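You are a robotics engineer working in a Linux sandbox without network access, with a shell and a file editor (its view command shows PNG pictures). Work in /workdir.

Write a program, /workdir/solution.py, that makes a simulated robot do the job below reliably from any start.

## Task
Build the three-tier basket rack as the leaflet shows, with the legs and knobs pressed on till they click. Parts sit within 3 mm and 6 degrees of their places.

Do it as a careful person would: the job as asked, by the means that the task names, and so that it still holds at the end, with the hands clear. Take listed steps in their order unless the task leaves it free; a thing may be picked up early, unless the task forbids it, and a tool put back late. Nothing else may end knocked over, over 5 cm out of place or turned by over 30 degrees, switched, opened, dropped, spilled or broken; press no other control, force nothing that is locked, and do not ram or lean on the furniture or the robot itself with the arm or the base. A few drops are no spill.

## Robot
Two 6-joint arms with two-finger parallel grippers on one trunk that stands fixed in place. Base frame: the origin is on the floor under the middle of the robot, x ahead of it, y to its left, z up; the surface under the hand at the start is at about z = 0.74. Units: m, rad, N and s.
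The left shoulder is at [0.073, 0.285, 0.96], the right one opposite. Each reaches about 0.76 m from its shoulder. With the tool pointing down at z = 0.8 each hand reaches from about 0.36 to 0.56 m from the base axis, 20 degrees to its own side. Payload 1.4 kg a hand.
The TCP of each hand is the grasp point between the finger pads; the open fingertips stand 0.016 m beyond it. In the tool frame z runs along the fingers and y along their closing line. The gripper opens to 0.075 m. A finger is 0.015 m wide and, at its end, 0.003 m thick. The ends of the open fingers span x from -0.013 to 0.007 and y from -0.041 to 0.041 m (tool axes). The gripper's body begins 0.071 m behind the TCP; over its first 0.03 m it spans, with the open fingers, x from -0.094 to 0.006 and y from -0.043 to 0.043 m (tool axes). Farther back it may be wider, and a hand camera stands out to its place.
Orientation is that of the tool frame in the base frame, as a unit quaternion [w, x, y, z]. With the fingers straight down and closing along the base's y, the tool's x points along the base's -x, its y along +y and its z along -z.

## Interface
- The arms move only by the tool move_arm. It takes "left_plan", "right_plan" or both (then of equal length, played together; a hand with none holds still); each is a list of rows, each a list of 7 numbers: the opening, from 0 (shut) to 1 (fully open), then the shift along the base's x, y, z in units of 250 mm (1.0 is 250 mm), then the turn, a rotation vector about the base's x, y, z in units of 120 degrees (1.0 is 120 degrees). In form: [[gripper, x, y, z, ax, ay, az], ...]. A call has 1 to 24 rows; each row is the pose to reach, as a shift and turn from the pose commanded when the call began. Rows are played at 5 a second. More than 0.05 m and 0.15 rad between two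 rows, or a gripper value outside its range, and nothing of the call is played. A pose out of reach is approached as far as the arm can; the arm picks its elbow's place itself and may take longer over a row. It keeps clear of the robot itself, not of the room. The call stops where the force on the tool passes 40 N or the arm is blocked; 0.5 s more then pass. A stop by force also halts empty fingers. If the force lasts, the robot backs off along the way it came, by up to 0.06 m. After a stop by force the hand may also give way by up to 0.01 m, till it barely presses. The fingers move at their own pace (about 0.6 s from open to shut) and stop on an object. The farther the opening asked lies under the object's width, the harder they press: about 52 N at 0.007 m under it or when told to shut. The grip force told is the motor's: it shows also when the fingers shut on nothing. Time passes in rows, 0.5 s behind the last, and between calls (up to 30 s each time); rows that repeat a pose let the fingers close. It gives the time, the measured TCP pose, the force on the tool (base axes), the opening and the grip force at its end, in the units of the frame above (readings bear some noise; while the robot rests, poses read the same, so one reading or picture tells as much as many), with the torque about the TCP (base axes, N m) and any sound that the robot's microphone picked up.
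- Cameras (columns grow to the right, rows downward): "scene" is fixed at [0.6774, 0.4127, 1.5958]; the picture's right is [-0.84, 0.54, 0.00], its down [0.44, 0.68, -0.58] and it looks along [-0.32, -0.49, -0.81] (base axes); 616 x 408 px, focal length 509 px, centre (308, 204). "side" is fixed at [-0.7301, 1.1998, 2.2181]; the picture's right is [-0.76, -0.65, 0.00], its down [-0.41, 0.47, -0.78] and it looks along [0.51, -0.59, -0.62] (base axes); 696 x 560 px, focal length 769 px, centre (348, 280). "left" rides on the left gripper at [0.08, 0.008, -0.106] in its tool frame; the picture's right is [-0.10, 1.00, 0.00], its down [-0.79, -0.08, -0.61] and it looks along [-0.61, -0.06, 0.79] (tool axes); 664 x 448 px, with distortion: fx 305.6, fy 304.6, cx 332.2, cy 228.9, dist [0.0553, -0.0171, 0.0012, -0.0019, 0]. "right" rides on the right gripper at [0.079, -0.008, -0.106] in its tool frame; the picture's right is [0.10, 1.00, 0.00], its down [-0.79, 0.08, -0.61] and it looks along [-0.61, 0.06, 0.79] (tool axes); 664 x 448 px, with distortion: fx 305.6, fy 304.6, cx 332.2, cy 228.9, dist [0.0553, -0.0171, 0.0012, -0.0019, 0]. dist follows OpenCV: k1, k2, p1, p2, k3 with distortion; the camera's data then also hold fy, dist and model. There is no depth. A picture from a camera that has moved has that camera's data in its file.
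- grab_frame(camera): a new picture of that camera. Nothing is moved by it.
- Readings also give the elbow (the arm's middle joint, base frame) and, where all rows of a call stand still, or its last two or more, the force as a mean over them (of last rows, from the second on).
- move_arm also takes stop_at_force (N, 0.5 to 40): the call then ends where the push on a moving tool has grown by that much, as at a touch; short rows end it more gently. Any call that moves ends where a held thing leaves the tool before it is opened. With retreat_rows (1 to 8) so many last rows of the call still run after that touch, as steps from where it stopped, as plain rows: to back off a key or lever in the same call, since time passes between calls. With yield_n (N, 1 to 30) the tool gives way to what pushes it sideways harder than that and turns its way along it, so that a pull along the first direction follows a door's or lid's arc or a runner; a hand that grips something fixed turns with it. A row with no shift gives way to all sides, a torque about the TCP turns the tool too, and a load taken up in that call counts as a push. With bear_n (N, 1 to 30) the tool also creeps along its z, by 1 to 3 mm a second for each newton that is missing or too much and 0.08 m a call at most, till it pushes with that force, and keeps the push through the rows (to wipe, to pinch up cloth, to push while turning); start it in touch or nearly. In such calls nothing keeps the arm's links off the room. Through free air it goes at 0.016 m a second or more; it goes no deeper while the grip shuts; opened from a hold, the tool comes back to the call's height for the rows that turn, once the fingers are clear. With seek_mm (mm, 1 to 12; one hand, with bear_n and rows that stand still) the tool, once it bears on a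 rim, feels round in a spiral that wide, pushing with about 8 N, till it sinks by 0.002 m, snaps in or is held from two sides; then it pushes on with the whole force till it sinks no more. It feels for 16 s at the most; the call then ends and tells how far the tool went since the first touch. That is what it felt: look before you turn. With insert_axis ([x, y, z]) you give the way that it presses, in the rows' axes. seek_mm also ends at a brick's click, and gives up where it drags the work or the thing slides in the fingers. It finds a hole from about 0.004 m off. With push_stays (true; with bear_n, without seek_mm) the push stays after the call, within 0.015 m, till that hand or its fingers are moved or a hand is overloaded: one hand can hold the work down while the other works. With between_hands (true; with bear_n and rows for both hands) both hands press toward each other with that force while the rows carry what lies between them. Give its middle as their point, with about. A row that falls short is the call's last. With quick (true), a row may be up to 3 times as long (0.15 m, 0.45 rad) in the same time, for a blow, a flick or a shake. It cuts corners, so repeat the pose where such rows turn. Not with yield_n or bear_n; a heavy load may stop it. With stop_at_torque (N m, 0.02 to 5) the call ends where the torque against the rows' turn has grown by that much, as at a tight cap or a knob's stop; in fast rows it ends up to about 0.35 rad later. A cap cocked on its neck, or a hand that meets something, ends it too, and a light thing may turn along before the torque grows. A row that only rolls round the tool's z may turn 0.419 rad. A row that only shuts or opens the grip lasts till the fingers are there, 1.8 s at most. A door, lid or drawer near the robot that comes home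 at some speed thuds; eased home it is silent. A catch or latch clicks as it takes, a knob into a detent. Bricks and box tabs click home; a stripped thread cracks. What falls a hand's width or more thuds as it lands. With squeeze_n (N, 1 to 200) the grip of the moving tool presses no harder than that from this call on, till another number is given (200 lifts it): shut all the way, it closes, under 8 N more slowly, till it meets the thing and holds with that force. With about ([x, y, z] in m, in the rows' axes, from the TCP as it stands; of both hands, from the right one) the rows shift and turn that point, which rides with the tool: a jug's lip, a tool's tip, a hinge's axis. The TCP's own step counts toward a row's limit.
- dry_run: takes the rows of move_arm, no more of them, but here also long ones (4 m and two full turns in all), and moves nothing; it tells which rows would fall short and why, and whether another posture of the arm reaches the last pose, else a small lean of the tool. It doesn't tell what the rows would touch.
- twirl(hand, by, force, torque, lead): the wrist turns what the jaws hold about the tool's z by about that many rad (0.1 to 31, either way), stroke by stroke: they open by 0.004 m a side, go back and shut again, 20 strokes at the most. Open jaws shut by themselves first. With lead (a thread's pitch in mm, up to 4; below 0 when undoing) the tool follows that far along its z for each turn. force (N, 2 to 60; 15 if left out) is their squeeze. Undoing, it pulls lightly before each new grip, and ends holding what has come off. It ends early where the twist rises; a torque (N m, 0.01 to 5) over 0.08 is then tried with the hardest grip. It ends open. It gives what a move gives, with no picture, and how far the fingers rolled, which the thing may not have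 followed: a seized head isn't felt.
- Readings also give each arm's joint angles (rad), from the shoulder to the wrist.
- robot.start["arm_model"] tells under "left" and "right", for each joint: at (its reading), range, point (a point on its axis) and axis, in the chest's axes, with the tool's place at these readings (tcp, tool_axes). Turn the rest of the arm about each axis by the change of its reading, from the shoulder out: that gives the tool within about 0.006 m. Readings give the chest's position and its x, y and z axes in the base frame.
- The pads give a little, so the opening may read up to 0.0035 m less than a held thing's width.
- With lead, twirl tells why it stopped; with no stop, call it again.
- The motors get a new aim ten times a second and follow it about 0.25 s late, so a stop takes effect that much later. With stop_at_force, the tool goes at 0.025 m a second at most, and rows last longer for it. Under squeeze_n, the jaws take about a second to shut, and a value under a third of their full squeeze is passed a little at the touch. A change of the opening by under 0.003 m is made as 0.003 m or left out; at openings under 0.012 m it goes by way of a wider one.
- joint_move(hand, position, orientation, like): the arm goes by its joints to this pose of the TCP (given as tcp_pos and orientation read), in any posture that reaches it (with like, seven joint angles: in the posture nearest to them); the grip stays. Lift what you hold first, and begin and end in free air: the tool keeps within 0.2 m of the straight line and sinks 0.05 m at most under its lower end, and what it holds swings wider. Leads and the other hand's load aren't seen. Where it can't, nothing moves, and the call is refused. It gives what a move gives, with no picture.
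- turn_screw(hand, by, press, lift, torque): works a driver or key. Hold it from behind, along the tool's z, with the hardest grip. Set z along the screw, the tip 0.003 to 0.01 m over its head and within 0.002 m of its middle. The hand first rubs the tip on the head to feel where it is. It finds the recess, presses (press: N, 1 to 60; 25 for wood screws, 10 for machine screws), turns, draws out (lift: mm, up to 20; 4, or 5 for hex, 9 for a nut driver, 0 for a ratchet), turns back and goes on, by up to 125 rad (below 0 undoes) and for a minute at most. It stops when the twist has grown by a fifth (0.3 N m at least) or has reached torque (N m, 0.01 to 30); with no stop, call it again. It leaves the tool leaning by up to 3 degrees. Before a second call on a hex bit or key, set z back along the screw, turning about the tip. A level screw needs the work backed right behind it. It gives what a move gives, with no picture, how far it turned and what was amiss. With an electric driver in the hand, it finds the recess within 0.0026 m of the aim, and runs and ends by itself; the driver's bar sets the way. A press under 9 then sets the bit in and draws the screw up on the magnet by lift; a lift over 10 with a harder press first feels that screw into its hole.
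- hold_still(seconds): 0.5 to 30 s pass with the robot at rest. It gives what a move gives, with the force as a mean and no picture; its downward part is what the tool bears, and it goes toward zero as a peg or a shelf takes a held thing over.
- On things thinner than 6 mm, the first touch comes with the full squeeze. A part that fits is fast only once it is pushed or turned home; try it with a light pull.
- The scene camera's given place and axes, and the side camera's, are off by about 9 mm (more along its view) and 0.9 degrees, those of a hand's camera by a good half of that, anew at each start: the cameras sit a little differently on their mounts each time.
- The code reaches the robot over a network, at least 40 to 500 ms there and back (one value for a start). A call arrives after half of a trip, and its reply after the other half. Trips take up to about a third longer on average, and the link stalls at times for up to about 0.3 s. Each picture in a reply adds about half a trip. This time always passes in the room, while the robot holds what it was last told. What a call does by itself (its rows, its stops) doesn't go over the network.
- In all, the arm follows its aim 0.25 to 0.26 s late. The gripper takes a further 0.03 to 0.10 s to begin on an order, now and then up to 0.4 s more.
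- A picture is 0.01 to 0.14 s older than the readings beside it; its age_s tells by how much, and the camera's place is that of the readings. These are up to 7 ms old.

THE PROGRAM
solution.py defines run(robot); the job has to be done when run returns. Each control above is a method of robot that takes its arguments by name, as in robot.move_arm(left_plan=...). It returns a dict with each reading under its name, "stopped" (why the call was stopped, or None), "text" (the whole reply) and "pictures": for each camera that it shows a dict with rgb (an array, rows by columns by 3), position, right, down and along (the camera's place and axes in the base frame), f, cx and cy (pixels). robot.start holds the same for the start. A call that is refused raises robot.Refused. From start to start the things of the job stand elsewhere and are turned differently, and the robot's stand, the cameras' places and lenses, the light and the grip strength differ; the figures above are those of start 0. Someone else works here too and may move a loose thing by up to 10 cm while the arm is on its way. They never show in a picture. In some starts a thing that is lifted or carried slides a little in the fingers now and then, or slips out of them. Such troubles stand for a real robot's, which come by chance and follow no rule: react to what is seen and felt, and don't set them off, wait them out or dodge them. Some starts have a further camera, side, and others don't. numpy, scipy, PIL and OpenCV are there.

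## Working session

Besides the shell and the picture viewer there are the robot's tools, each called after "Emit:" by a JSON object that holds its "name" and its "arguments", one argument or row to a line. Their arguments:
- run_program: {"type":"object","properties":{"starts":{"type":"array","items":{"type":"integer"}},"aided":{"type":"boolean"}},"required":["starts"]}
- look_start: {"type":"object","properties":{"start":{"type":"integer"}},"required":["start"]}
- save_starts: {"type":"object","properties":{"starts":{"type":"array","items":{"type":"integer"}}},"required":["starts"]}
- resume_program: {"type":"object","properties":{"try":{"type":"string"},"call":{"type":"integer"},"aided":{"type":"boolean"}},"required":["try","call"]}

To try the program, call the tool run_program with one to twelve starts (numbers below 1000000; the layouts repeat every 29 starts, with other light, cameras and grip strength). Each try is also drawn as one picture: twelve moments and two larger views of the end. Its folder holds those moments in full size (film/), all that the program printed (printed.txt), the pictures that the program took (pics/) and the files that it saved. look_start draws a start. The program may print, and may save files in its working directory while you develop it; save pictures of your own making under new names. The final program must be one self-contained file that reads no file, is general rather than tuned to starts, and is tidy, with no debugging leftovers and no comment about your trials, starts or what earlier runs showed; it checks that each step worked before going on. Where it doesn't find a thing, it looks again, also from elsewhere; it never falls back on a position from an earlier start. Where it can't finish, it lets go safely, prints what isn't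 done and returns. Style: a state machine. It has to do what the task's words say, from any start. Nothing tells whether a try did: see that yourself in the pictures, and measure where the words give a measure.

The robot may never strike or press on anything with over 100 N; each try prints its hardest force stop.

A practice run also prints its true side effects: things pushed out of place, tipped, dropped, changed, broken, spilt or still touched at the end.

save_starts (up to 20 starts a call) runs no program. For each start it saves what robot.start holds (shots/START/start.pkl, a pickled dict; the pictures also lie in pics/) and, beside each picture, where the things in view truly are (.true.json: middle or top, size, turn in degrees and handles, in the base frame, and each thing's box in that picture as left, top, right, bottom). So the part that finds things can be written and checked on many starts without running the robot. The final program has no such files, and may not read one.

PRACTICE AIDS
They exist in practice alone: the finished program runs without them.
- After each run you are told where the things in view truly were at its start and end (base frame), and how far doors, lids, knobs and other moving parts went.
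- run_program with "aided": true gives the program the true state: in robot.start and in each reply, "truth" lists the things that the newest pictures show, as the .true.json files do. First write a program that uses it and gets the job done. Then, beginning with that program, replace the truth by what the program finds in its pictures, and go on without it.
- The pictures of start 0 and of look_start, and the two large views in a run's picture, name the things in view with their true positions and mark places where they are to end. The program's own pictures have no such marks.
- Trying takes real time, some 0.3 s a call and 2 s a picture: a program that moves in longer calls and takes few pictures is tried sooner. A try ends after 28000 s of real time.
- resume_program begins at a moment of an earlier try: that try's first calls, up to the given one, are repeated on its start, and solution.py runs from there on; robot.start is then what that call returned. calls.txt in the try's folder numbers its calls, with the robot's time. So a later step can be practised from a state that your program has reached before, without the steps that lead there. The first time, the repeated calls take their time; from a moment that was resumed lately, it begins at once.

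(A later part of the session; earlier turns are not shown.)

```bash
cd /workdir && cat src/a_geom.py src/f_kinds.py src/h_world.py src/i_plan.py
```

```text
import math

import cv2
import numpy as np
from scipy import ndimage
from scipy.spatial import ConvexHull
from scipy.spatial.distance import cdist
from scipy.spatial.transform import Rotation

cv2.setNumThreads(1)
MM = 0.001
DEG = math.pi / 180
EX, EY, EZ = np.eye(3)


# ---------------------------------------------------------------- geometry

def unit(v):
    return v / np.maximum(np.linalg.norm(v, axis=-1, keepdims=True), 1e-12)


def cross(a, b):
    a, b = np.asarray(a), np.asarray(b)
    return np.stack([a[..., 1] * b[..., 2] - a[..., 2] * b[..., 1], a[..., 2] * b[..., 0] - a[..., 0] * b[..., 2],
                     a[..., 0] * b[..., 1] - a[..., 1] * b[..., 0]], -1)


def rot(v):
    """Rotation matrix of a rotation vector."""
    x, y, z = v
    angle = math.sqrt(x * x + y * y + z * z)
    if angle < 1e-12:
        return np.eye(3)
    k = np.array([[0, -z, y], [z, 0, -x], [-y, x, 0]]) / angle
    return np.eye(3) + math.sin(angle) * k + (1 - math.cos(angle)) * k @ k


def rotvec(r):
    """Rotation vector of a rotation matrix."""
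    v = np.array([r[2, 1] - r[1, 2], r[0, 2] - r[2, 0], r[1, 0] - r[0, 1]]) / 2
    s, c = math.sqrt(v @ v), (r[0, 0] + r[1, 1] + r[2, 2] - 1) / 2
    if s < 1e-6:
        return v if c > 0 else Rotation.from_matrix(r).as_rotvec()
    return v * (math.atan2(s, c) / s)


def pose(p=(0, 0, 0), r=None):
    t = np.eye(4)
    t[:3, 3] = p
    if r is not None:
        t[:3, :3] = r
    return t


def flat_pose(x, y, z, yaw):
    return pose((x, y, z), rot(EZ * yaw))


def inv(t):
    return pose(-t[:3, :3].T @ t[:3, 3], t[:3, :3].T)


def apply(t, points):
    return np.asarray(points) @ t[:3, :3].T + t[:3, 3]


def nudge(t, d):
    """Pose t shifted by d[:3] and turned about its own origin by d[3:], both in its parent's axes."""
    return pose(t[:3, 3] + d[:3], rot(d[3:]) @ t[:3, :3])


def gap(a, b):
    """The nudge that takes pose b to pose a."""
    return np.concatenate([a[:3, 3] - b[:3, 3], rotvec(a[:3, :3] @ b[:3, :3].T)])


def yaw_of(t):
    return math.atan2(t[1, 0], t[0, 0])


def wrap(angle, period=2 * math.pi):
    return (angle + period / 2) % period - period / 2


def angle_between(a, b):
    return math.atan2(np.linalg.norm(cross(a, b)), np.dot(a, b))


def turn_onto(a, b):
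    """The least rotation that takes direction a to direction b."""
    return rot(unit(cross(a, b)) * angle_between(a, b))


def quaternion_pose(position, q):
    return pose(position, Rotation.from_quat([q[1], q[2], q[3], q[0]]).as_matrix())




def turns(angle, axis):
    """Rotation matrices about the x, y or z axis (0, 1, 2) for an array of angles."""
    r = np.zeros(np.shape(angle) + (3, 3))
    i, j = (axis + 1) % 3, (axis + 2) % 3
    r[..., axis, axis] = 1
    r[..., i, i] = r[..., j, j] = np.cos(angle)
    r[..., j, i] = np.sin(angle)
    r[..., i, j] = -r[..., j, i]
    return r


def poses(positions, rotations):
    t = np.zeros(np.broadcast_shapes(np.shape(positions)[:-1], np.shape(rotations)[:-2]) + (4, 4))
    t[..., :3, :3], t[..., :3, 3], t[..., 3, 3] = rotations, positions, 1
    return t


# ---------------------------------------------------------------- what can be done with each kind of part

class Grasp:
    """A pinch: the tool's pose in the part's axes, the width between the pads, and how much it is disliked."""

    def __init__(self, tool, width, cost):
        self.tool, self.width, self.cost = tool, width, cost
        self.opening = min(width + 16 * MM, OPEN)


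class Kind:
    """A kind of part. It looks the same after `fold` turns about its z; `downs` are the sides that it can rest on;
    `pinches` are (point, closing direction, width, cost) in mm, the point being where the pads' middles go."""

    def __init__(self, name, shape, fold, downs, pinches=(), depths=(3,)):
        self.name, self.shape, self.fold = name, shape, fold
        self.spins = poses(np.zeros(3), turns(np.arange(fold) * 2 * math.pi / fold, 2))
        self.rests = [self.resting(turn_onto(unit(np.array(down, float) + [1e-9, 0, 0]), -EZ)) for down in downs]
        self.skin = self.thinned(shape.edges(np.array([1.0, 0.5, 0.2]))[0], shape.radius / 9)
        self.grasps = [grasp for pinch in pinches for grasp in self.around(*pinch, depths)]
        self.tools = np.array([grasp.tool for grasp in self.grasps]).reshape(-1, 4, 4)
        self.costs = np.array([grasp.cost for grasp in self.grasps])

    def resting(self, axes):
        """The pose with these axes that touches the floor z = 0, its middle over the origin."""
        return pose(-(axes @ self.shape.middle) * [1, 1, 0] - (self.shape.corners @ axes[2]).min() * EZ, axes)

    @staticmethod
    def thinned(points, spacing):
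        return points[np.unique((points / spacing).round(), axis=0, return_index=True)[1]]

    def around(self, point, closing, width, cost, depths):
        """The grasps of one pinch from all the directions in which the open hand is clear of the part."""
        grasps = []
        for flip in (1,) if self.fold > 2 else (1, -1):
            y = flip * np.array(closing, float)
            for angle in np.arange(0, 360, 10) * DEG:
                z = rot(y * angle) @ -EZ if abs(y[2]) < 0.5 else rot(y * angle) @ EX
                axes = np.stack([cross(y, z), y, z], 1)
                for depth in depths:
                    tool = pose((point - axes @ [-2.0, 0, depth]) * MM, axes)
                    grasp = Grasp(tool, width * MM, cost + 0.03 * max(depth, 0))
                    tools = np.array([tool, tool @ pose(-0.012 * EZ), tool, tool])
                    openings = [grasp.opening, grasp.opening, grasp.width + 8 * MM, grasp.width + 3 * MM]
                    balls = gripper_balls(tools, np.array(openings))
                    room = self.shape.distance(balls.reshape(-1, 3)).reshape(4, -1) - HAND[:, 3]
                    if room[:3].min() > 2.5 * MM and room[3].min() > 0.5 * MM and room[0, HAND[:, 2] < -0.025].min() > 6 * MM:
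                        grasps.append(grasp)
        return grasps

    def firm(self, grasp):
        """Whether enough of both pads bears on the part."""
        pad = np.array([(x, 0, z) for x in range(-14, 6, 2) for z in range(-12, 12, 2) if x > z - 17]) * MM
        inside = [self.shape.distance(apply(grasp.tool, pad + side * (grasp.width / 2 - MM) * EY)) < 0 for side in (-1, 1)]
        return min(np.sum(inside, 1)) >= 12

    def level(self, place, like):
        """The pose, shifted and turned in the plane from like, that is nearest to place."""
        turn = rot(EZ * gap(place, like)[5])
        shift = (apply(place, self.shape.middle) - apply(like, self.shape.middle)) * [1, 1, 0]
        middle = apply(like, self.shape.middle)
        return pose(middle + shift - turn @ middle, turn) @ like

    def nearest_spin(self, place, like):
        """The pose that looks the same as place and is turned least from like."""
        if self.fold > 2:
            return pose(place[:3, 3], turn_onto(like[:3, 2], place[:3, 2]) @ like[:3, :3])
        options = place @ self.spins
        return options[(options[:, :3, :3] * like[:3, :3]).sum((1, 2)).argmax()]


BASKET = Kind("basket", basket_shape(), 2, [-EZ, EZ],
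              [((93, y, 30), EX, 3, 0.2 + abs(y) / 60) for y in (-30, 0, 30)]
              + [((x, 63, 30), EY, 3, abs(x) / 100) for x in (-58, -32, 32, 58)])
DIVIDER = Kind("divider", divider_shape(), 2, [EY],
               [((0, 0, 34), EY, 3, 0), ((0, 0, 12), EY, 3, 0.5), ((0, 0, 23), EZ, 46, 1)]
               + [((42, 0, 17), EZ, 34, 1), ((42, 0, 20), EY, 3, 1)], (3, 10.5))
LEG = Kind("leg", leg_shape(), 36, [EX, -EZ], [((0, 0, z), EY, 20, 0.1 * (z < 15)) for z in (11, 19, 30, 41, 50)], (2, 7, 10.5))
KNOB = Kind("knob", knob_shape(), 36, [-EZ, EX, EZ], [((0, 0, z), EY, 21.6, 0) for z in (6, 10, 13)], (2, 6.5))
CUP = Kind("cup", cup_shape(), 1, [-EZ, EX, -EX, -EY, (0, 26, -7), (0, -8, 33)],
           [((0, -2, 25), EX, 58, 0), ((0, -16.5, 26), EY, 3, 0.1), ((0, -2, 11), EX, 58, 0.3), ((0, 0, 12), EY, 36, 0.3)])
HOLDER = Kind("holder", holder_shape(), 2, [-EZ])
POSTS = np.array([(x, y, 41.5) for x in (-90, 90) for y in (-60, 60)]) * MM
FLOOR = 5.9 * MM
KIT = [(BASKET, "green", 1), (BASKET, "yellow", 1), (BASKET, "red", 1), (HOLDER, "wood", 1), (CUP, "blue", 2),
       (DIVIDER, "white", 3), (LEG, "white", 8), (KNOB, "black", 4)]


class Part(Body):
    """A thing of the kit that has been found."""

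    def __init__(self, kind, colour, place, parent=None):
        super().__init__(kind.shape, colour, place, parent)
        self.kind = kind
        self.built = False
        self.score = self.credits = 0.0
        self.distance = 1.0
        self.contents = [Part(DIVIDER, "white", pose((0, y * MM, 8 * MM)), self) for y in (-36, 0, 36) if kind is HOLDER]

    def credit(self, score):
        self.credits += max(score - 0.7, 0)

    def trust(self):
        """How sure it is that the part is there, from all the pictures that bore it out."""
        return 9.0 if self.built else self.parent.trust() if isinstance(self.parent, Part) else self.credits

    def middle(self):
        return apply(self.world(), self.shape.middle)


# ---------------------------------------------------------------- what is known of the bench

CELL = 0.01
CELLS = np.stack(np.meshgrid(*(np.arange(low, high + CELL / 2, CELL) for low, high in zip(BENCH_LOW, BENCH_HIGH)),
                             TABLE + CELL * np.arange(19), indexing="ij"), -1)
FAR = 0.04
WALL = 0.015


class World:
    """The parts found so far, the bench's near and right edges (a wall stands just beyond the right one), and the space
    over the bench that no camera has yet seen to be empty."""

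    def __init__(self, arms):
        self.arms = arms
        self.parts, self.ghosts = [], []
        self.unknown = np.ones(CELLS.shape[:3], bool)
        self.cleanness = np.zeros(CELLS.shape[:2])
        self.near, self.right = 0.385, -0.48
        self.field = None

    def bodies(self):
        return [body for part in self.parts for body in [part] + part.contents]

    def standing(self):
        """The bodies that no hand holds."""
        return [body for body in self.bodies() if all(body is not arm.held for arm in self.arms)]

    def remove(self, part):
        for group in [self.parts] + [other.contents for other in self.parts]:
            if part in group:
                group.remove(part)

    def carve(self, view):
        """Whatever lies between the camera and the bench or a known part is empty."""
        bench, known = (view.likeness("bench") > 0).astype(np.uint8), np.zeros(view.open.shape, np.uint8)
        for body in self.standing():
            if body.middle()[2] < TABLE + 0.06:
                known |= cv2.dilate(view.silhouette(body.shape, body.world()), disc(3))
        plain = cv2.morphologyEx(bench | (view.likeness("yellow") > 0), cv2.MORPH_OPEN, disc(2))
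        plain = cv2.morphologyEx(plain | known, cv2.MORPH_CLOSE, disc(4))
        ok, at, _ = self.steeply_seen(view, CELLS[self.unknown])
        ok[ok] = plain[at] > 0
        self.unknown[self.unknown] = ~ok
        self.field = None
        ok, at, ranges = self.steeply_seen(view, CELLS[:, :, 0])
        to_dirt = cv2.distanceTransform(bench | known | (view.open == 0), cv2.DIST_L2, 3)[at] * ranges / view.focus[0]
        votes = np.where(to_dirt < 0.7 * CELL, -1.5, np.where(known[at], 0.2, 1)) * np.minimum(0.35 / ranges, 1) ** 2
        self.cleanness[ok] = np.clip(self.cleanness[ok] + votes, -1, 1.4)
        top = ndimage.binary_opening(~self.unknown[:, :, 0] & (self.cleanness > 0), np.ones((3, 3)))
        self.near = min([0.385] + list(CELLS[top.sum(1) > 14, 0, 0, 0] - CELL))
        self.right = min([-0.48] + list(CELLS[0, top.sum(0) > 6, 0, 1] - CELL))

    @staticmethod
    def steeply_seen(view, points):
        """Which points a picture shows from above, and their pixels and ranges."""
        eye = view.world()[:3, 3]
        pixels, ok = view.shown(apply(inv(view.world()), points))
        ranges = np.linalg.norm(points - eye, axis=-1)
        ok &= eye[2] - points[..., 2] > 0.35 * ranges
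        return ok, tuple(pixels[ok].round().astype(int).T[::-1]), ranges[ok]

    def foreign(self, points):
        """How far points lie from anything unknown that stands on the bench."""
        if self.field is None:
            solid = np.logical_and.accumulate(self.unknown, 2)
            solid[..., :2] &= solid[..., 2:3]
            solid = ndimage.binary_opening(solid, np.ones((2, 2, 1)))
            solid[(CELLS[..., 0] < self.near + 0.025) | (CELLS[..., 1] < self.right + 0.025)] = False
            padded = np.pad(solid, ((10, 10), (10, 10), (0, 10)))
            self.field = (ndimage.distance_transform_edt(~padded) - ndimage.distance_transform_edt(padded)) * CELL
        index = (points - CELLS[0, 0, 0]) / CELL + [10, 10, 0]
        return ndimage.map_coordinates(self.field, index.T, order=1, mode="nearest") - 0.4 * CELL

    @staticmethod
    def under(points):
        """The index of the bench's cell under each point."""
        index = np.clip(((points[..., :2] - BENCH_LOW) / CELL).round().astype(int), 0, np.array(CELLS.shape[:2]) - 1)
        return index[..., 0], index[..., 1]

    def bare(self, points):
        """Whether the bench has been seen under each point."""
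        return ~self.unknown[:, :, 0][self.under(points)]

    def clean(self, points):
        """Whether not even a thin thing, such as a cable, lies under each point."""
        return self.cleanness[self.under(points)] > 0

    def room(self, centres, radii, skip=(), other=None):
        """For each set of balls, how far it is from touching anything or the other set, up to FAR."""
        points, sizes = centres.reshape(-1, 3), np.broadcast_to(radii, centres.shape[:-1]).ravel()
        room = np.minimum.reduce([self.foreign(points), points[:, 2] - TABLE, points[:, 1] - self.right + WALL])
        room = np.minimum(room - sizes, FAR)
        near = (points[:, 0] - sizes < TRUNK.high[0] + FAR) & (sizes < 0.053)
        room[near] = np.minimum(room[near], TRUNK.distance(points[near]) - sizes[near] - 5 * MM)
        low, high = points.min(0) - sizes.max() - FAR, points.max(0) + sizes.max() + FAR
        for body in self.standing() + self.ghosts:
            middle = body.middle()
            if body in skip or (middle + body.shape.radius < low).any() or (middle - body.shape.radius > high).any():
                continue
            local = apply(inv(body.world()), points)
            near = np.maximum(body.shape.low - local, local - body.shape.high).max(1) - sizes < room
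            room[near] = np.minimum(room[near], body.shape.distance(local[near]) - sizes[near])
        if other:
            room = np.minimum(room, ball_room(points, *other) - sizes)
        return room.reshape(centres.shape[:-1]).min(-1)


def ball_room(points, centres, radii):
    """How far each point lies outside all of these balls."""
    room = np.full(len(points), 1.0)
    near = np.flatnonzero(((points > centres.min(0) - 0.15) & (points < centres.max(0) + 0.15)).all(1))
    for chunk in np.array_split(near, len(near) // 4000 + 1):
        room[chunk] = (cdist(points[chunk], centres) - radii).min(1)
    return room


# ---------------------------------------------------------------- planning

STANDOFF = 0.045
CAMERA = np.array([0.08, 0, -0.106])
RANDOM = np.random.default_rng(1)


class Stance:
    """An arm with a grasp on a part: the part's pose, the arm's angles, how much this is disliked, and the part or
    seat that it is at."""

    def __init__(self, arm, grasp, place, q, cost):
        self.arm, self.grasp, self.place, self.q, self.cost = arm, grasp, place, q, cost
        self.tool = place @ grasp.tool
        self.at = None


class Plan:
    """How a part gets to a goal: taken up, perhaps given to the other hand and received there, and put in place."""

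    def __init__(self, take, put, give=None, receive=None):
        self.take, self.put, self.give, self.receive = take, put, give, receive
        self.cost = take.cost + put.cost + (1.5 + give.cost + receive.cost if give else 0)


def backed(tools, distance):
    return tools @ pose(-distance * EZ)


def raised(tools, height):
    return pose(height * EZ) @ tools


def strain(q, slack):
    """How much a posture is disliked."""
    return 0.04 / np.maximum(slack, 0.02) + 0.15 * q[..., 4] ** 2 + 0.04 * q[..., 5] ** 2


class Planner:
    def __init__(self, world):
        self.world = world
        self.pairs = {}

    def stances(self, arm, grasps, places, rise, skip, mating=False, press=0.0):
        """For each grasp that the arm can take on a part, and raise it with, the best stance. The places are poses of
        the part that look alike. When mating, the camera must see under the part; press is a force to be exerted."""
        tools = places[None] @ np.array([grasp.tool for grasp in grasps])[:, None]
        which, spin = np.nonzero(tools[..., 2, 2] < -0.45)
        tools = tools[which, spin]
        q, slack = arm.solve(tools)
        ok = slack > 0.1
        which, spin, tools, q, slack = (a[ok] for a in (which, spin, tools, q, slack))
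        up, up_slack = arm.solve(raised(tools, rise))
        back, back_slack = arm.solve(backed(tools, STANDOFF))
        slack = np.minimum(slack, np.minimum(up_slack, back_slack) + 0.06)
        if press:
            slack = np.minimum(slack, arm.slack(q + arm.pushing(q, places[0, :3, 3], -press * EZ)) + 0.1)
        cost = strain(q, slack) + 1.5 * (1 + tools[:, 2, 2]) + np.array([grasp.cost for grasp in grasps])[which]
        if mating:
            sight = unit(tools[:, :3, 3] + tools[:, :3, :3] @ CAMERA - tools[:, :3, 3] + 0.04 * EZ)
            cost += np.maximum(sight[:, 2] - 0.8, 0) * 8 + np.maximum(0.4 - slack, 0) * 4
        order = [k for k in np.argsort(cost) if slack[k] > 0.1]
        counts, chosen = {}, []
        for k in order:
            counts[which[k]] = counts.get(which[k], 0) + 1
            if counts[which[k]] in (1, 2, 4, 7, 11):
                chosen.append(k)
        best = {}
        if chosen:
            chosen = np.array(chosen)
            openings = np.array([grasps[j].opening for j in which[chosen]])
            parked = arm.other.balls(arm.other.parking, OPEN)
            room = np.full(len(chosen), FAR)
            for angles, spare in ((q, 0), ((2 * q + back) / 3, 1 * MM), (back, 6 * MM), (up, 1 * MM)):
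                ok = room > 1.5 * MM
                if ok.any():
                    balls = arm.balls(angles[chosen[ok]], openings[ok])
                    room[ok] = np.minimum(room[ok], self.world.room(*balls, skip, parked) - spare)
            for k, clear in zip(chosen, room):
                total = cost[k] + 1.2 * MM / max(clear, MM)
                if clear > 1.5 * MM and total < (best[which[k]].cost if which[k] in best else np.inf):
                    best[which[k]] = Stance(arm, grasps[which[k]], places[spin[k]], q[k], total)
        return sorted(best.values(), key=lambda stance: stance.cost)

    def connect(self, kind, takes, puts, skip, passing=True):
        """The best plan from any of the takes to any of the puts."""
        direct = [Plan(take, put) for take in takes for put in puts if take.grasp is put.grasp and take.arm is put.arm]
        best = min(direct, key=lambda plan: plan.cost, default=None)
        for arm in self.world.arms if passing else ():
            gives = [take for take in takes if take.arm is arm][:45]
            receives = [put for put in puts if put.arm is not arm][:30]
            if gives and receives:
                best = self.hand_over(kind, gives, receives, skip, best)
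        return best

    def meetings(self, kind, first, second):
        """The poses, in the first hand's axes, at which a second hand can take a part from it, and how tight they are."""
        if (first, second) not in self.pairs:
            tools = inv(first.tool) @ kind.spins[::3 if kind.fold > 2 else 1] @ second.tool
            room = np.full(len(tools), FAR)
            for giver_back, opening, taker_back in ((0, first.opening, 0), (0, first.width, 0.015), (0.015, first.opening, 0)):
                ok = room > 3 * MM
                if ok.any():
                    giver = gripper_balls(pose(-giver_back * EZ), opening)
                    taker = gripper_balls(backed(tools[ok], taker_back), second.opening)
                    gaps = ball_room(taker.reshape(-1, 3), giver, HAND[:, 3]).reshape(ok.sum(), -1) - HAND[:, 3]
                    room[ok] = np.minimum(room[ok], gaps.min(1))
            self.pairs[first, second] = [(tool, 4 * MM / clear) for tool, clear in zip(tools, room) if clear > 3 * MM]
        return self.pairs[first, second]

    def offers(self, arm, skip):
        """Tool poses at which an arm may hold something out to the other one, with their angles and costs."""
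        n = 2500
        points = RANDOM.uniform([0.27, -0.2, 0.83], [0.46, 0.2, 1.08], (n, 3))
        azimuth = np.arctan2(points[:, 1] - arm.foot[1], points[:, 0] - arm.foot[0])
        tilt, swing, roll = RANDOM.uniform([-10, -50, -105], [85, 50, 105], (n, 3)).T * DEG
        tools = poses(points, turns(azimuth, 2) @ turns(math.pi - tilt, 1) @ turns(swing, 0) @ turns(roll, 2))
        q, slack = arm.solve(tools)
        slack = np.minimum(slack, arm.solve(backed(tools, STANDOFF))[1] + 0.06)
        cost = strain(q, slack) + 4 * (points[:, 2] - 0.83) + 8 * np.maximum(0.33 - points[:, 0], 0)
        for body in self.world.standing():
            if body.kind is BASKET and body not in skip:
                local = np.abs(apply(inv(body.world()), points))
                cost += 0.7 * ((local[:, 0] < 0.125) & (local[:, 1] < 0.095))
        best = [k for k in np.argsort(cost) if slack[k] > 0.15][:1200]
        ok = self.world.room(*arm.balls(q[best], 0.04), skip) > 0.025
        return tools[best][ok], q[best][ok], cost[best][ok]

    def hand_over(self, kind, takes, puts, skip, best):
        """A plan by way of the other hand, if there is one that beats the best so far."""
        giver, taker = takes[0].arm, puts[0].arm
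        pairs = sorted(((take, put) for take in takes for put in puts), key=lambda pair: pair[0].cost + pair[1].cost)
        offers, budget = None, 500
        for take, put in pairs:
            base = take.cost + put.cost + 1.5
            if budget < 0 or (best and base + 1.2 > best.cost):
                break
            for relative, tightness in self.meetings(kind, take.grasp, put.grasp):
                tools, qs, costs = offers = offers or self.offers(giver, skip)
                budget -= 4 if best else 1
                likely = np.flatnonzero(tools[:, 2, :3] @ relative[:3, 2] < 0.1)
                q, slack = taker.solve(tools[likely] @ relative)
                back, back_slack = taker.solve(backed(tools[likely] @ relative, STANDOFF))
                slack = np.minimum(slack, back_slack + 0.06)
                extra = strain(q, slack) + tightness
                total = np.where(slack > 0.15, base + costs[likely] + extra, np.inf)
                for k in np.argsort(total)[:3]:
                    if total[k] >= (best.cost if best else np.inf):
                        break
                    place = tools[likely[k]] @ inv(take.grasp.tool)
                    holding = giver.balls(qs[likely[k]], take.grasp.width, apply(inv(take.grasp.tool), kind.skin))
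                    coming = taker.balls(np.array([q[k], back[k]]), put.grasp.opening)
                    bare = giver.balls(qs[likely[k]], take.grasp.width)
                    if (self.world.room(*holding, skip) > 0.025 and self.world.room(*coming, skip).min() > 0.02
                            and self.world.room(*coming, skip, bare).min() > 3 * MM):
                        received = tools[likely[k]] @ relative @ inv(put.grasp.tool)
                        best = Plan(take, put, Stance(giver, take.grasp, place, qs[likely[k]], costs[likely[k]]),
                                    Stance(taker, put.grasp, received, q[k], extra[k]))
                        break
        return best

    def lifted(self, arm, q, height):
        """Angles that hold the tool higher, and nearer to the arm's foot if they must."""
        tool = arm.tool(q)
        inward = unit((arm.foot - tool[:3, 3]) * [1, 1, 0])
        for pull in (0, 0.25, 0.5, 1):
            angles, slack = arm.solve(pose(height * (EZ + pull * inward)) @ tool)
            if slack > 0.04:
                return angles
        return q - [0, 2 * height, 0, 0, 0, 0]

    def route(self, arm, goal, opening, skip=(), margin=0.02):
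        """Angles that lead the arm and its load to the goal with room to spare, or None."""
        start, load = arm.q, arm.load()
        other = arm.other.balls(arm.other.q, arm.other.opening, arm.other.load())
        ends = self.world.room(*arm.balls(np.array([start, goal]), opening, load), skip, other) - 1.5 * MM

        def clear(corners):
            path = spaced(corners, 0.03)
            centres, radii = arm.balls(path, opening, load)
            gone, left = (np.linalg.norm(centres[:, :8] - centres[k, :8], axis=2).max(1) for k in (0, -1))
            needed = np.minimum(margin, np.minimum(ends[0] + 0.15 * gone, ends[1] + 0.15 * left))
            return (self.world.room(centres, radii, skip, other) >= needed).all()

        def exits(q):
            return ([[]] + [[self.lifted(arm, q, height)] for height in (0.04, 0.08, 0.14, 0.22)]
                    + [[self.lifted(arm, q, 0.03), self.lifted(arm, q, height)] for height in (0.1, 0.2)]
                    + [[angles] for angles, slack in zip(*arm.solve(np.array([backed(arm.tool(q), d) for d in (0.05, 0.1)])))
                       if slack > 0.04])

        outs = [[start] + way for way in exits(start) if not way or clear([start] + way)]
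        ins = [way[::-1] + [goal] for way in exits(goal) if not way or clear(way[::-1] + [goal])]
        options = sorted((a + b for a in outs for b in ins), key=length_of)
        for corners in options[:30]:
            if clear(corners):
                return corners
        low, high = np.minimum(start, goal) - [0.5, 0.7, 0.3, 0.6, 0.4, 0.4], np.maximum(start, goal) + 0.4
        vias = RANDOM.uniform(np.maximum(low, arm.limits[:, 0] + 0.1), np.minimum(high, arm.limits[:, 1] - 0.1), (400, 6))
        vias = vias[(np.abs(vias[:, 4]) < 1.2) & (vias[:, 2] > 0.4)]
        vias = vias[self.world.room(*arm.balls(vias, opening, load), skip, other) > 0.03]
        for via in sorted(vias, key=lambda via: length_of([start, via, goal]))[:40]:
            first = next((way for way in outs[::2] if clear(way + [via])), None)
            second = first and next((way for way in ins[::2] if clear([via] + way)), None)
            if second:
                return first + [via] + second
        return self.route(arm, goal, opening, skip, 0.008) if margin > 0.01 else None


LEVERS = np.array([1.0, 1.0, 0.8, 0.55, 0.45, 0.35])


def length_of(corners):
    return np.linalg.norm(np.diff(corners, axis=0) * LEVERS, axis=1).sum()


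def spaced(corners, step):
    """Angles along a path of corners, at most a step apart."""
    path = [np.asarray(corners[0])]
    for a, b in zip(corners, corners[1:]):
        n = int(length_of([a, b]) / step) + 1
        path += [a + (b - a) * (k + 1) / n for k in range(n)]
```

Emit:
{"name": "run_program", "arguments": {
  "starts": [23,24,25,26,27,28]
}}

```text
start 23: the program ran to its end; ended at 53 s after 26 calls; force stops 0; side effects: none; picture: runs/022_start23/film.png
truly, at the start (base frame, m): rack basket middle [0.559, -0.059, 0.767], turned 178.0 degrees; basket divider middle [0.414, -0.41, 0.771], turned -90.0 degrees; rack basket middle [0.576, 0.244, 0.767], turned 174.0 degrees; basket divider middle [0.45, -0.41, 0.771], turned -90.0 degrees; rack basket middle [0.617, -0.369, 0.767], turned 107.0 degrees; basket divider middle [0.486, -0.41, 0.771], turned -90.0 degrees; cutlery cup middle [0.413, 0.167, 0.762], turned 150.0 degrees; cutlery cup middle [0.392, -0.015, 0.762], turned 106.0 degrees; rack leg middle [0.348, 0.109, 0.75], turned 91.0 degrees; rack leg middle [0.719, 0.084, 0.75], turned 165.0 degrees; rack leg middle [0.624, 0.073, 0.75], turned -127.0 degrees; rack leg middle [0.42, 0.334, 0.75], turned 56.0 degrees; rack leg middle [0.539, 0.071, 0.75], turned 2.0 degrees; rack leg middle [0.742, -0.064, 0.75], turned -101.0 degrees; rack leg middle [0.562, -0.164, 0.75], turned -79.0 degrees; rack leg middle [0.438, 0.071, 0.75], turned -20.0 degrees
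truly, at the end (base frame, m): rack basket middle [0.559, -0.059, 0.767], turned 178.0 degrees; basket divider middle [0.414, -0.41, 0.771], turned -90.0 degrees; rack basket middle [0.576, 0.244, 0.767], turned 174.0 degrees; basket divider middle [0.45, -0.41, 0.771], turned -90.0 degrees; rack basket middle [0.617, -0.369, 0.767], turned 107.0 degrees; basket divider middle [0.486, -0.41, 0.771], turned -90.0 degrees; cutlery cup middle [0.413, 0.167, 0.762], turned 150.0 degrees; cutlery cup middle [0.392, -0.015, 0.762], turned 106.0 degrees; rack leg middle [0.348, 0.109, 0.75], turned 91.0 degrees; rack leg middle [0.719, 0.084, 0.75], turned 165.0 degrees; rack leg middle [0.624, 0.073, 0.75], turned -127.0 degrees; rack leg middle [0.42, 0.334, 0.75], turned 56.0 degrees; rack leg middle [0.539, 0.071, 0.75], turned 2.0 degrees; rack leg middle [0.742, -0.064, 0.75], turned -101.0 degrees; rack leg middle [0.562, -0.164, 0.75], turned -79.0 degrees; rack leg middle [0.438, 0.071, 0.75], turned -20.0 degrees
calls 26 sim 52.8 cpu 13 real 71

start 24: the program ran to its end; ended at 152 s after 61 calls; force stops 0; side effects: none; picture: runs/022_start24/film.png
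truly, at the start (base frame, m): rack basket middle [0.607, -0.115, 0.767], turned 162.0 degrees; basket divider middle [0.452, -0.298, 0.771], turned -91.0 degrees; rack basket middle [0.635, 0.23, 0.767], turned 79.0 degrees; basket divider middle [0.488, -0.299, 0.771], turned -91.0 degrees; rack basket middle [0.751, -0.337, 0.767], turned -14.0 degrees; basket divider middle [0.524, -0.3, 0.771], turned -91.0 degrees; cutlery cup middle [0.432, 0.264, 0.762], turned 65.0 degrees; cutlery cup middle [0.405, -0.155, 0.762], turned -170.0 degrees; rack leg middle [0.373, 0.16, 0.75], turned -46.0 degrees; rack leg middle [0.44, 0.106, 0.75], turned 176.0 degrees; rack leg middle [0.518, 0.05, 0.75], turned 1.0 degrees; rack leg middle [0.72, 0.425, 0.75], turned 128.0 degrees; rack leg middle [0.348, 0.286, 0.75], turned 144.0 degrees; rack leg middle [0.35, 0.076, 0.75], turned -120.0 degrees; rack leg middle [0.533, 0.413, 0.75], turned -120.0 degrees; rack leg middle [0.706, 0.074, 0.75], turned 149.0 degrees
truly, at the end (base frame, m): rack basket middle [0.607, -0.115, 0.767], turned 162.0 degrees; basket divider middle [0.452, -0.298, 0.771], turned -91.0 degrees; rack basket middle [0.635, 0.23, 0.767], turned 79.0 degrees; basket divider middle [0.488, -0.299, 0.771], turned -91.0 degrees; rack basket middle [0.751, -0.337, 0.767], turned -14.0 degrees; basket divider middle [0.524, -0.3, 0.771], turned -91.0 degrees; cutlery cup middle [0.432, 0.264, 0.762], turned 65.0 degrees; cutlery cup middle [0.405, -0.155, 0.762], turned -170.0 degrees; rack leg middle [0.373, 0.16, 0.75], turned -46.0 degrees; rack leg middle [0.44, 0.106, 0.75], turned 176.0 degrees; rack leg middle [0.518, 0.05, 0.75], turned 1.0 degrees; rack leg middle [0.72, 0.425, 0.75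], turned 128.0 degrees; rack leg middle [0.348, 0.286, 0.75], turned 144.0 degrees; rack leg middle [0.35, 0.076, 0.75], turned -120.0 degrees; rack leg middle [0.533, 0.413, 0.75], turned -120.0 degrees; rack leg middle [0.706, 0.074, 0.75], turned 149.0 degrees
calls 61 sim 151.6 cpu 18 real 167

start 25: the program ran to its end; ended at 136 s after 56 calls; force stops 0; side effects: none; picture: runs/022_start25/film.png
truly, at the start (base frame, m): rack basket middle [0.571, -0.061, 0.767], turned -88.0 degrees; basket divider middle [0.342, -0.333, 0.771], turned -95.0 degrees; rack basket middle [0.575, 0.245, 0.767], turned -90.0 degrees; basket divider middle [0.377, -0.336, 0.771], turned -95.0 degrees; rack basket middle [0.61, -0.374, 0.767], turned -86.0 degrees; basket divider middle [0.413, -0.34, 0.771], turned -95.0 degrees; cutlery cup middle [0.384, 0.112, 0.762], turned -22.0 degrees; cutlery cup middle [0.438, -0.038, 0.762], turned 175.0 degrees; rack leg middle [0.473, 0.142, 0.75], turned -50.0 degrees; rack leg middle [0.37, 0.196, 0.75], turned 110.0 degrees; rack leg middle [0.352, 0.341, 0.75], turned 147.0 degrees; rack leg middle [0.445, 0.255, 0.75], turned -97.0 degrees; rack leg middle [0.555, 0.398, 0.75], turned 170.0 degrees; rack leg middle [0.479, 0.079, 0.75], turned 49.0 degrees; rack leg middle [0.67, 0.089, 0.75], turned 9.0 degrees; rack leg middle [0.519, 0.1, 0.75], turned 71.0 degrees
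truly, at the end (base frame, m): rack basket middle [0.571, -0.061, 0.767], turned -88.0 degrees; basket divider middle [0.342, -0.333, 0.771], turned -95.0 degrees; rack basket middle [0.575, 0.245, 0.767], turned -90.0 degrees; basket divider middle [0.377, -0.336, 0.771], turned -95.0 degrees; rack basket middle [0.61, -0.374, 0.767], turned -86.0 degrees; basket divider middle [0.413, -0.34, 0.771], turned -95.0 degrees; cutlery cup middle [0.384, 0.112, 0.762], turned -22.0 degrees; cutlery cup middle [0.438, -0.038, 0.762], turned 175.0 degrees; rack leg middle [0.473, 0.142, 0.75], turned -50.0 degrees; rack leg middle [0.37, 0.196, 0.75], turned 110.0 degrees; rack leg middle [0.352, 0.341, 0.75], turned 147.0 degrees; rack leg middle [0.445, 0.255, 0.75], turned -97.0 degrees; rack leg middle [0.555, 0.398, 0.75], turned 170.0 degrees; rack leg middle [0.479, 0.079, 0.75], turned 49.0 degrees; rack leg middle [0.67, 0.089, 0.75], turned 9.0 degrees; rack leg middle [0.519, 0.1, 0.75], turned 71.0 degrees
calls 56 sim 136.2 cpu 18 real 154

start 26: the program ran to its end; ended at 85 s after 38 calls; force stops 0; side effects: none; picture: runs/022_start26/film.png
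truly, at the start (base frame, m): rack basket middle [0.572, -0.112, 0.767], turned -168.0 degrees; basket divider middle [0.323, -0.413, 0.771], turned -62.0 degrees; rack basket middle [0.534, 0.239, 0.767], turned -141.0 degrees; basket divider middle [0.354, -0.396, 0.771], turned -62.0 degrees; rack basket middle [0.651, -0.425, 0.767], turned 34.0 degrees; basket divider middle [0.386, -0.379, 0.771], turned -62.0 degrees; cutlery cup middle [0.409, -0.059, 0.762], turned -92.0 degrees; cutlery cup middle [0.429, -0.249, 0.762], turned -164.0 degrees; rack leg middle [0.344, 0.24, 0.75], turned -120.0 degrees; rack leg middle [0.242, 0.356, 0.75], turned 124.0 degrees; rack leg middle [0.426, 0.049, 0.75], turned 30.0 degrees; rack leg middle [0.571, 0.043, 0.75], turned -178.0 degrees; rack leg middle [0.352, 0.383, 0.75], turned 17.0 degrees; rack leg middle [0.356, 0.158, 0.75], turned 179.0 degrees; rack leg middle [0.289, 0.011, 0.75], turned -173.0 degrees; rack leg middle [0.252, 0.263, 0.75], turned 130.0 degrees
truly, at the end (base frame, m): rack basket middle [0.572, -0.112, 0.767], turned -168.0 degrees; basket divider middle [0.323, -0.413, 0.771], turned -62.0 degrees; rack basket middle [0.534, 0.239, 0.767], turned -141.0 degrees; basket divider middle [0.354, -0.396, 0.771], turned -62.0 degrees; rack basket middle [0.651, -0.425, 0.767], turned 34.0 degrees; basket divider middle [0.386, -0.379, 0.771], turned -62.0 degrees; cutlery cup middle [0.409, -0.059, 0.762], turned -92.0 degrees; cutlery cup middle [0.429, -0.249, 0.762], turned -164.0 degrees; rack leg middle [0.344, 0.24, 0.75], turned -120.0 degrees; rack leg middle [0.242, 0.356, 0.75], turned 124.0 degrees; rack leg middle [0.426, 0.049, 0.75], turned 30.0 degrees; rack leg middle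 [0.571, 0.043, 0.75], turned -178.0 degrees; rack leg middle [0.352, 0.383, 0.75], turned 17.0 degrees; rack leg middle [0.356, 0.158, 0.75], turned 179.0 degrees; rack leg middle [0.289, 0.011, 0.75], turned -173.0 degrees; rack leg middle [0.252, 0.263, 0.75], turned 130.0 degrees
calls 38 sim 85.3 cpu 15 real 100

start 27: the program ran to its end; ended at 118 s after 45 calls; force stops 0; side effects: none; picture: runs/022_start27/film.png
truly, at the start (base frame, m): rack basket middle [0.638, -0.081, 0.767], turned -6.0 degrees; basket divider middle [0.408, -0.248, 0.771], turned -101.0 degrees; rack basket middle [0.699, 0.272, 0.767], turned 91.0 degrees; basket divider middle [0.444, -0.255, 0.771], turned -101.0 degrees; rack basket middle [0.634, -0.265, 0.767], turned -10.0 degrees; basket divider middle [0.479, -0.262, 0.771], turned -101.0 degrees; cutlery cup middle [0.579, 0.17, 0.762], turned -80.0 degrees; cutlery cup middle [0.466, -0.07, 0.762], turned -80.0 degrees; rack leg middle [0.497, 0.315, 0.75], turned -16.0 degrees; rack leg middle [0.416, 0.465, 0.75], turned -108.0 degrees; rack leg middle [0.494, 0.177, 0.75], turned -166.0 degrees; rack leg middle [0.346, 0.307, 0.75], turned -26.0 degrees; rack leg middle [0.414, 0.204, 0.75], turned 90.0 degrees; rack leg middle [0.68, 0.109, 0.75], turned -23.0 degrees; rack leg middle [0.35, 0.203, 0.75], turned -104.0 degrees; rack leg middle [0.457, -0.003, 0.75], turned -168.0 degrees
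truly, at the end (base frame, m): rack basket middle [0.638, -0.081, 0.767], turned -6.0 degrees; basket divider middle [0.408, -0.248, 0.771], turned -101.0 degrees; rack basket middle [0.699, 0.272, 0.767], turned 91.0 degrees; basket divider middle [0.444, -0.255, 0.771], turned -101.0 degrees; rack basket middle [0.634, -0.265, 0.767], turned -10.0 degrees; basket divider middle [0.479, -0.262, 0.771], turned -101.0 degrees; cutlery cup middle [0.579, 0.17, 0.762], turned -80.0 degrees; cutlery cup middle [0.466, -0.07, 0.762], turned -80.0 degrees; rack leg middle [0.497, 0.315, 0.75], turned -16.0 degrees; rack leg middle [0.416, 0.465, 0.75], turned -108.0 degrees; rack leg middle [0.494, 0.177, 0.75], turned -166.0 degrees; rack leg middle [0.346, 0.307, 0.75], turned -26.0 degrees; rack leg middle [0.414, 0.204, 0.75], turned 90.0 degrees; rack leg middle [0.68, 0.109, 0.75], turned -23.0 degrees; rack leg middle [0.35, 0.203, 0.75], turned -104.0 degrees; rack leg middle [0.457, -0.003, 0.75], turned -168.0 degrees
calls 45 sim 117.6 cpu 15 real 124

start 28: the program ran to its end; ended at 143 s after 57 calls; force stops 0; side effects: none; picture: runs/022_start28/film.png
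truly, at the start (base frame, m): rack basket middle [0.51, -0.15, 0.767], turned -90.0 degrees; basket divider middle [0.39, -0.434, 0.771], turned -100.0 degrees; rack basket middle [0.615, 0.07, 0.767], turned -95.0 degrees; basket divider middle [0.426, -0.44, 0.771], turned -100.0 degrees; rack basket middle [0.66, -0.519, 0.767], turned 154.0 degrees; basket divider middle [0.461, -0.447, 0.771], turned -100.0 degrees; cutlery cup middle [0.383, -0.081, 0.762], turned -121.0 degrees; cutlery cup middle [0.649, -0.125, 0.762], turned 159.0 degrees; rack leg middle [0.43, 0.259, 0.75], turned 146.0 degrees; rack leg middle [0.348, 0.024, 0.75], turned -39.0 degrees; rack leg middle [0.324, 0.204, 0.75], turned -170.0 degrees; rack leg middle [0.481, -0.011, 0.75], turned -8.0 degrees; rack leg middle [0.446, 0.18, 0.75], turned -146.0 degrees; rack leg middle [0.604, 0.246, 0.75], turned -47.0 degrees; rack leg middle [0.429, 0.117, 0.75], turned -170.0 degrees; rack leg middle [0.367, -0.207, 0.75], turned 82.0 degrees
truly, at the end (base frame, m): rack basket middle [0.51, -0.15, 0.767], turned -90.0 degrees; basket divider middle [0.39, -0.434, 0.771], turned -100.0 degrees; rack basket middle [0.615, 0.07, 0.767], turned -95.0 degrees; basket divider middle [0.426, -0.44, 0.771], turned -100.0 degrees; rack basket middle [0.66, -0.519, 0.767], turned 154.0 degrees; basket divider middle [0.461, -0.447, 0.771], turned -100.0 degrees; cutlery cup middle [0.383, -0.081, 0.762], turned -121.0 degrees; cutlery cup middle [0.649, -0.125, 0.762], turned 159.0 degrees; rack leg middle [0.43, 0.259, 0.75], turned 146.0 degrees; rack leg middle [0.348, 0.024, 0.75], turned -39.0 degrees; rack leg middle [0.324, 0.204, 0.75], turned -170.0 degrees; rack leg middle [0.481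, -0.011, 0.75], turned -8.0 degrees; rack leg middle [0.446, 0.18, 0.75], turned -146.0 degrees; rack leg middle [0.604, 0.246, 0.75], turned -47.0 degrees; rack leg middle [0.429, 0.117, 0.75], turned -170.0 degrees; rack leg middle [0.367, -0.207, 0.75], turned 82.0 degrees
calls 57 sim 143.2 cpu 18 real 159
```

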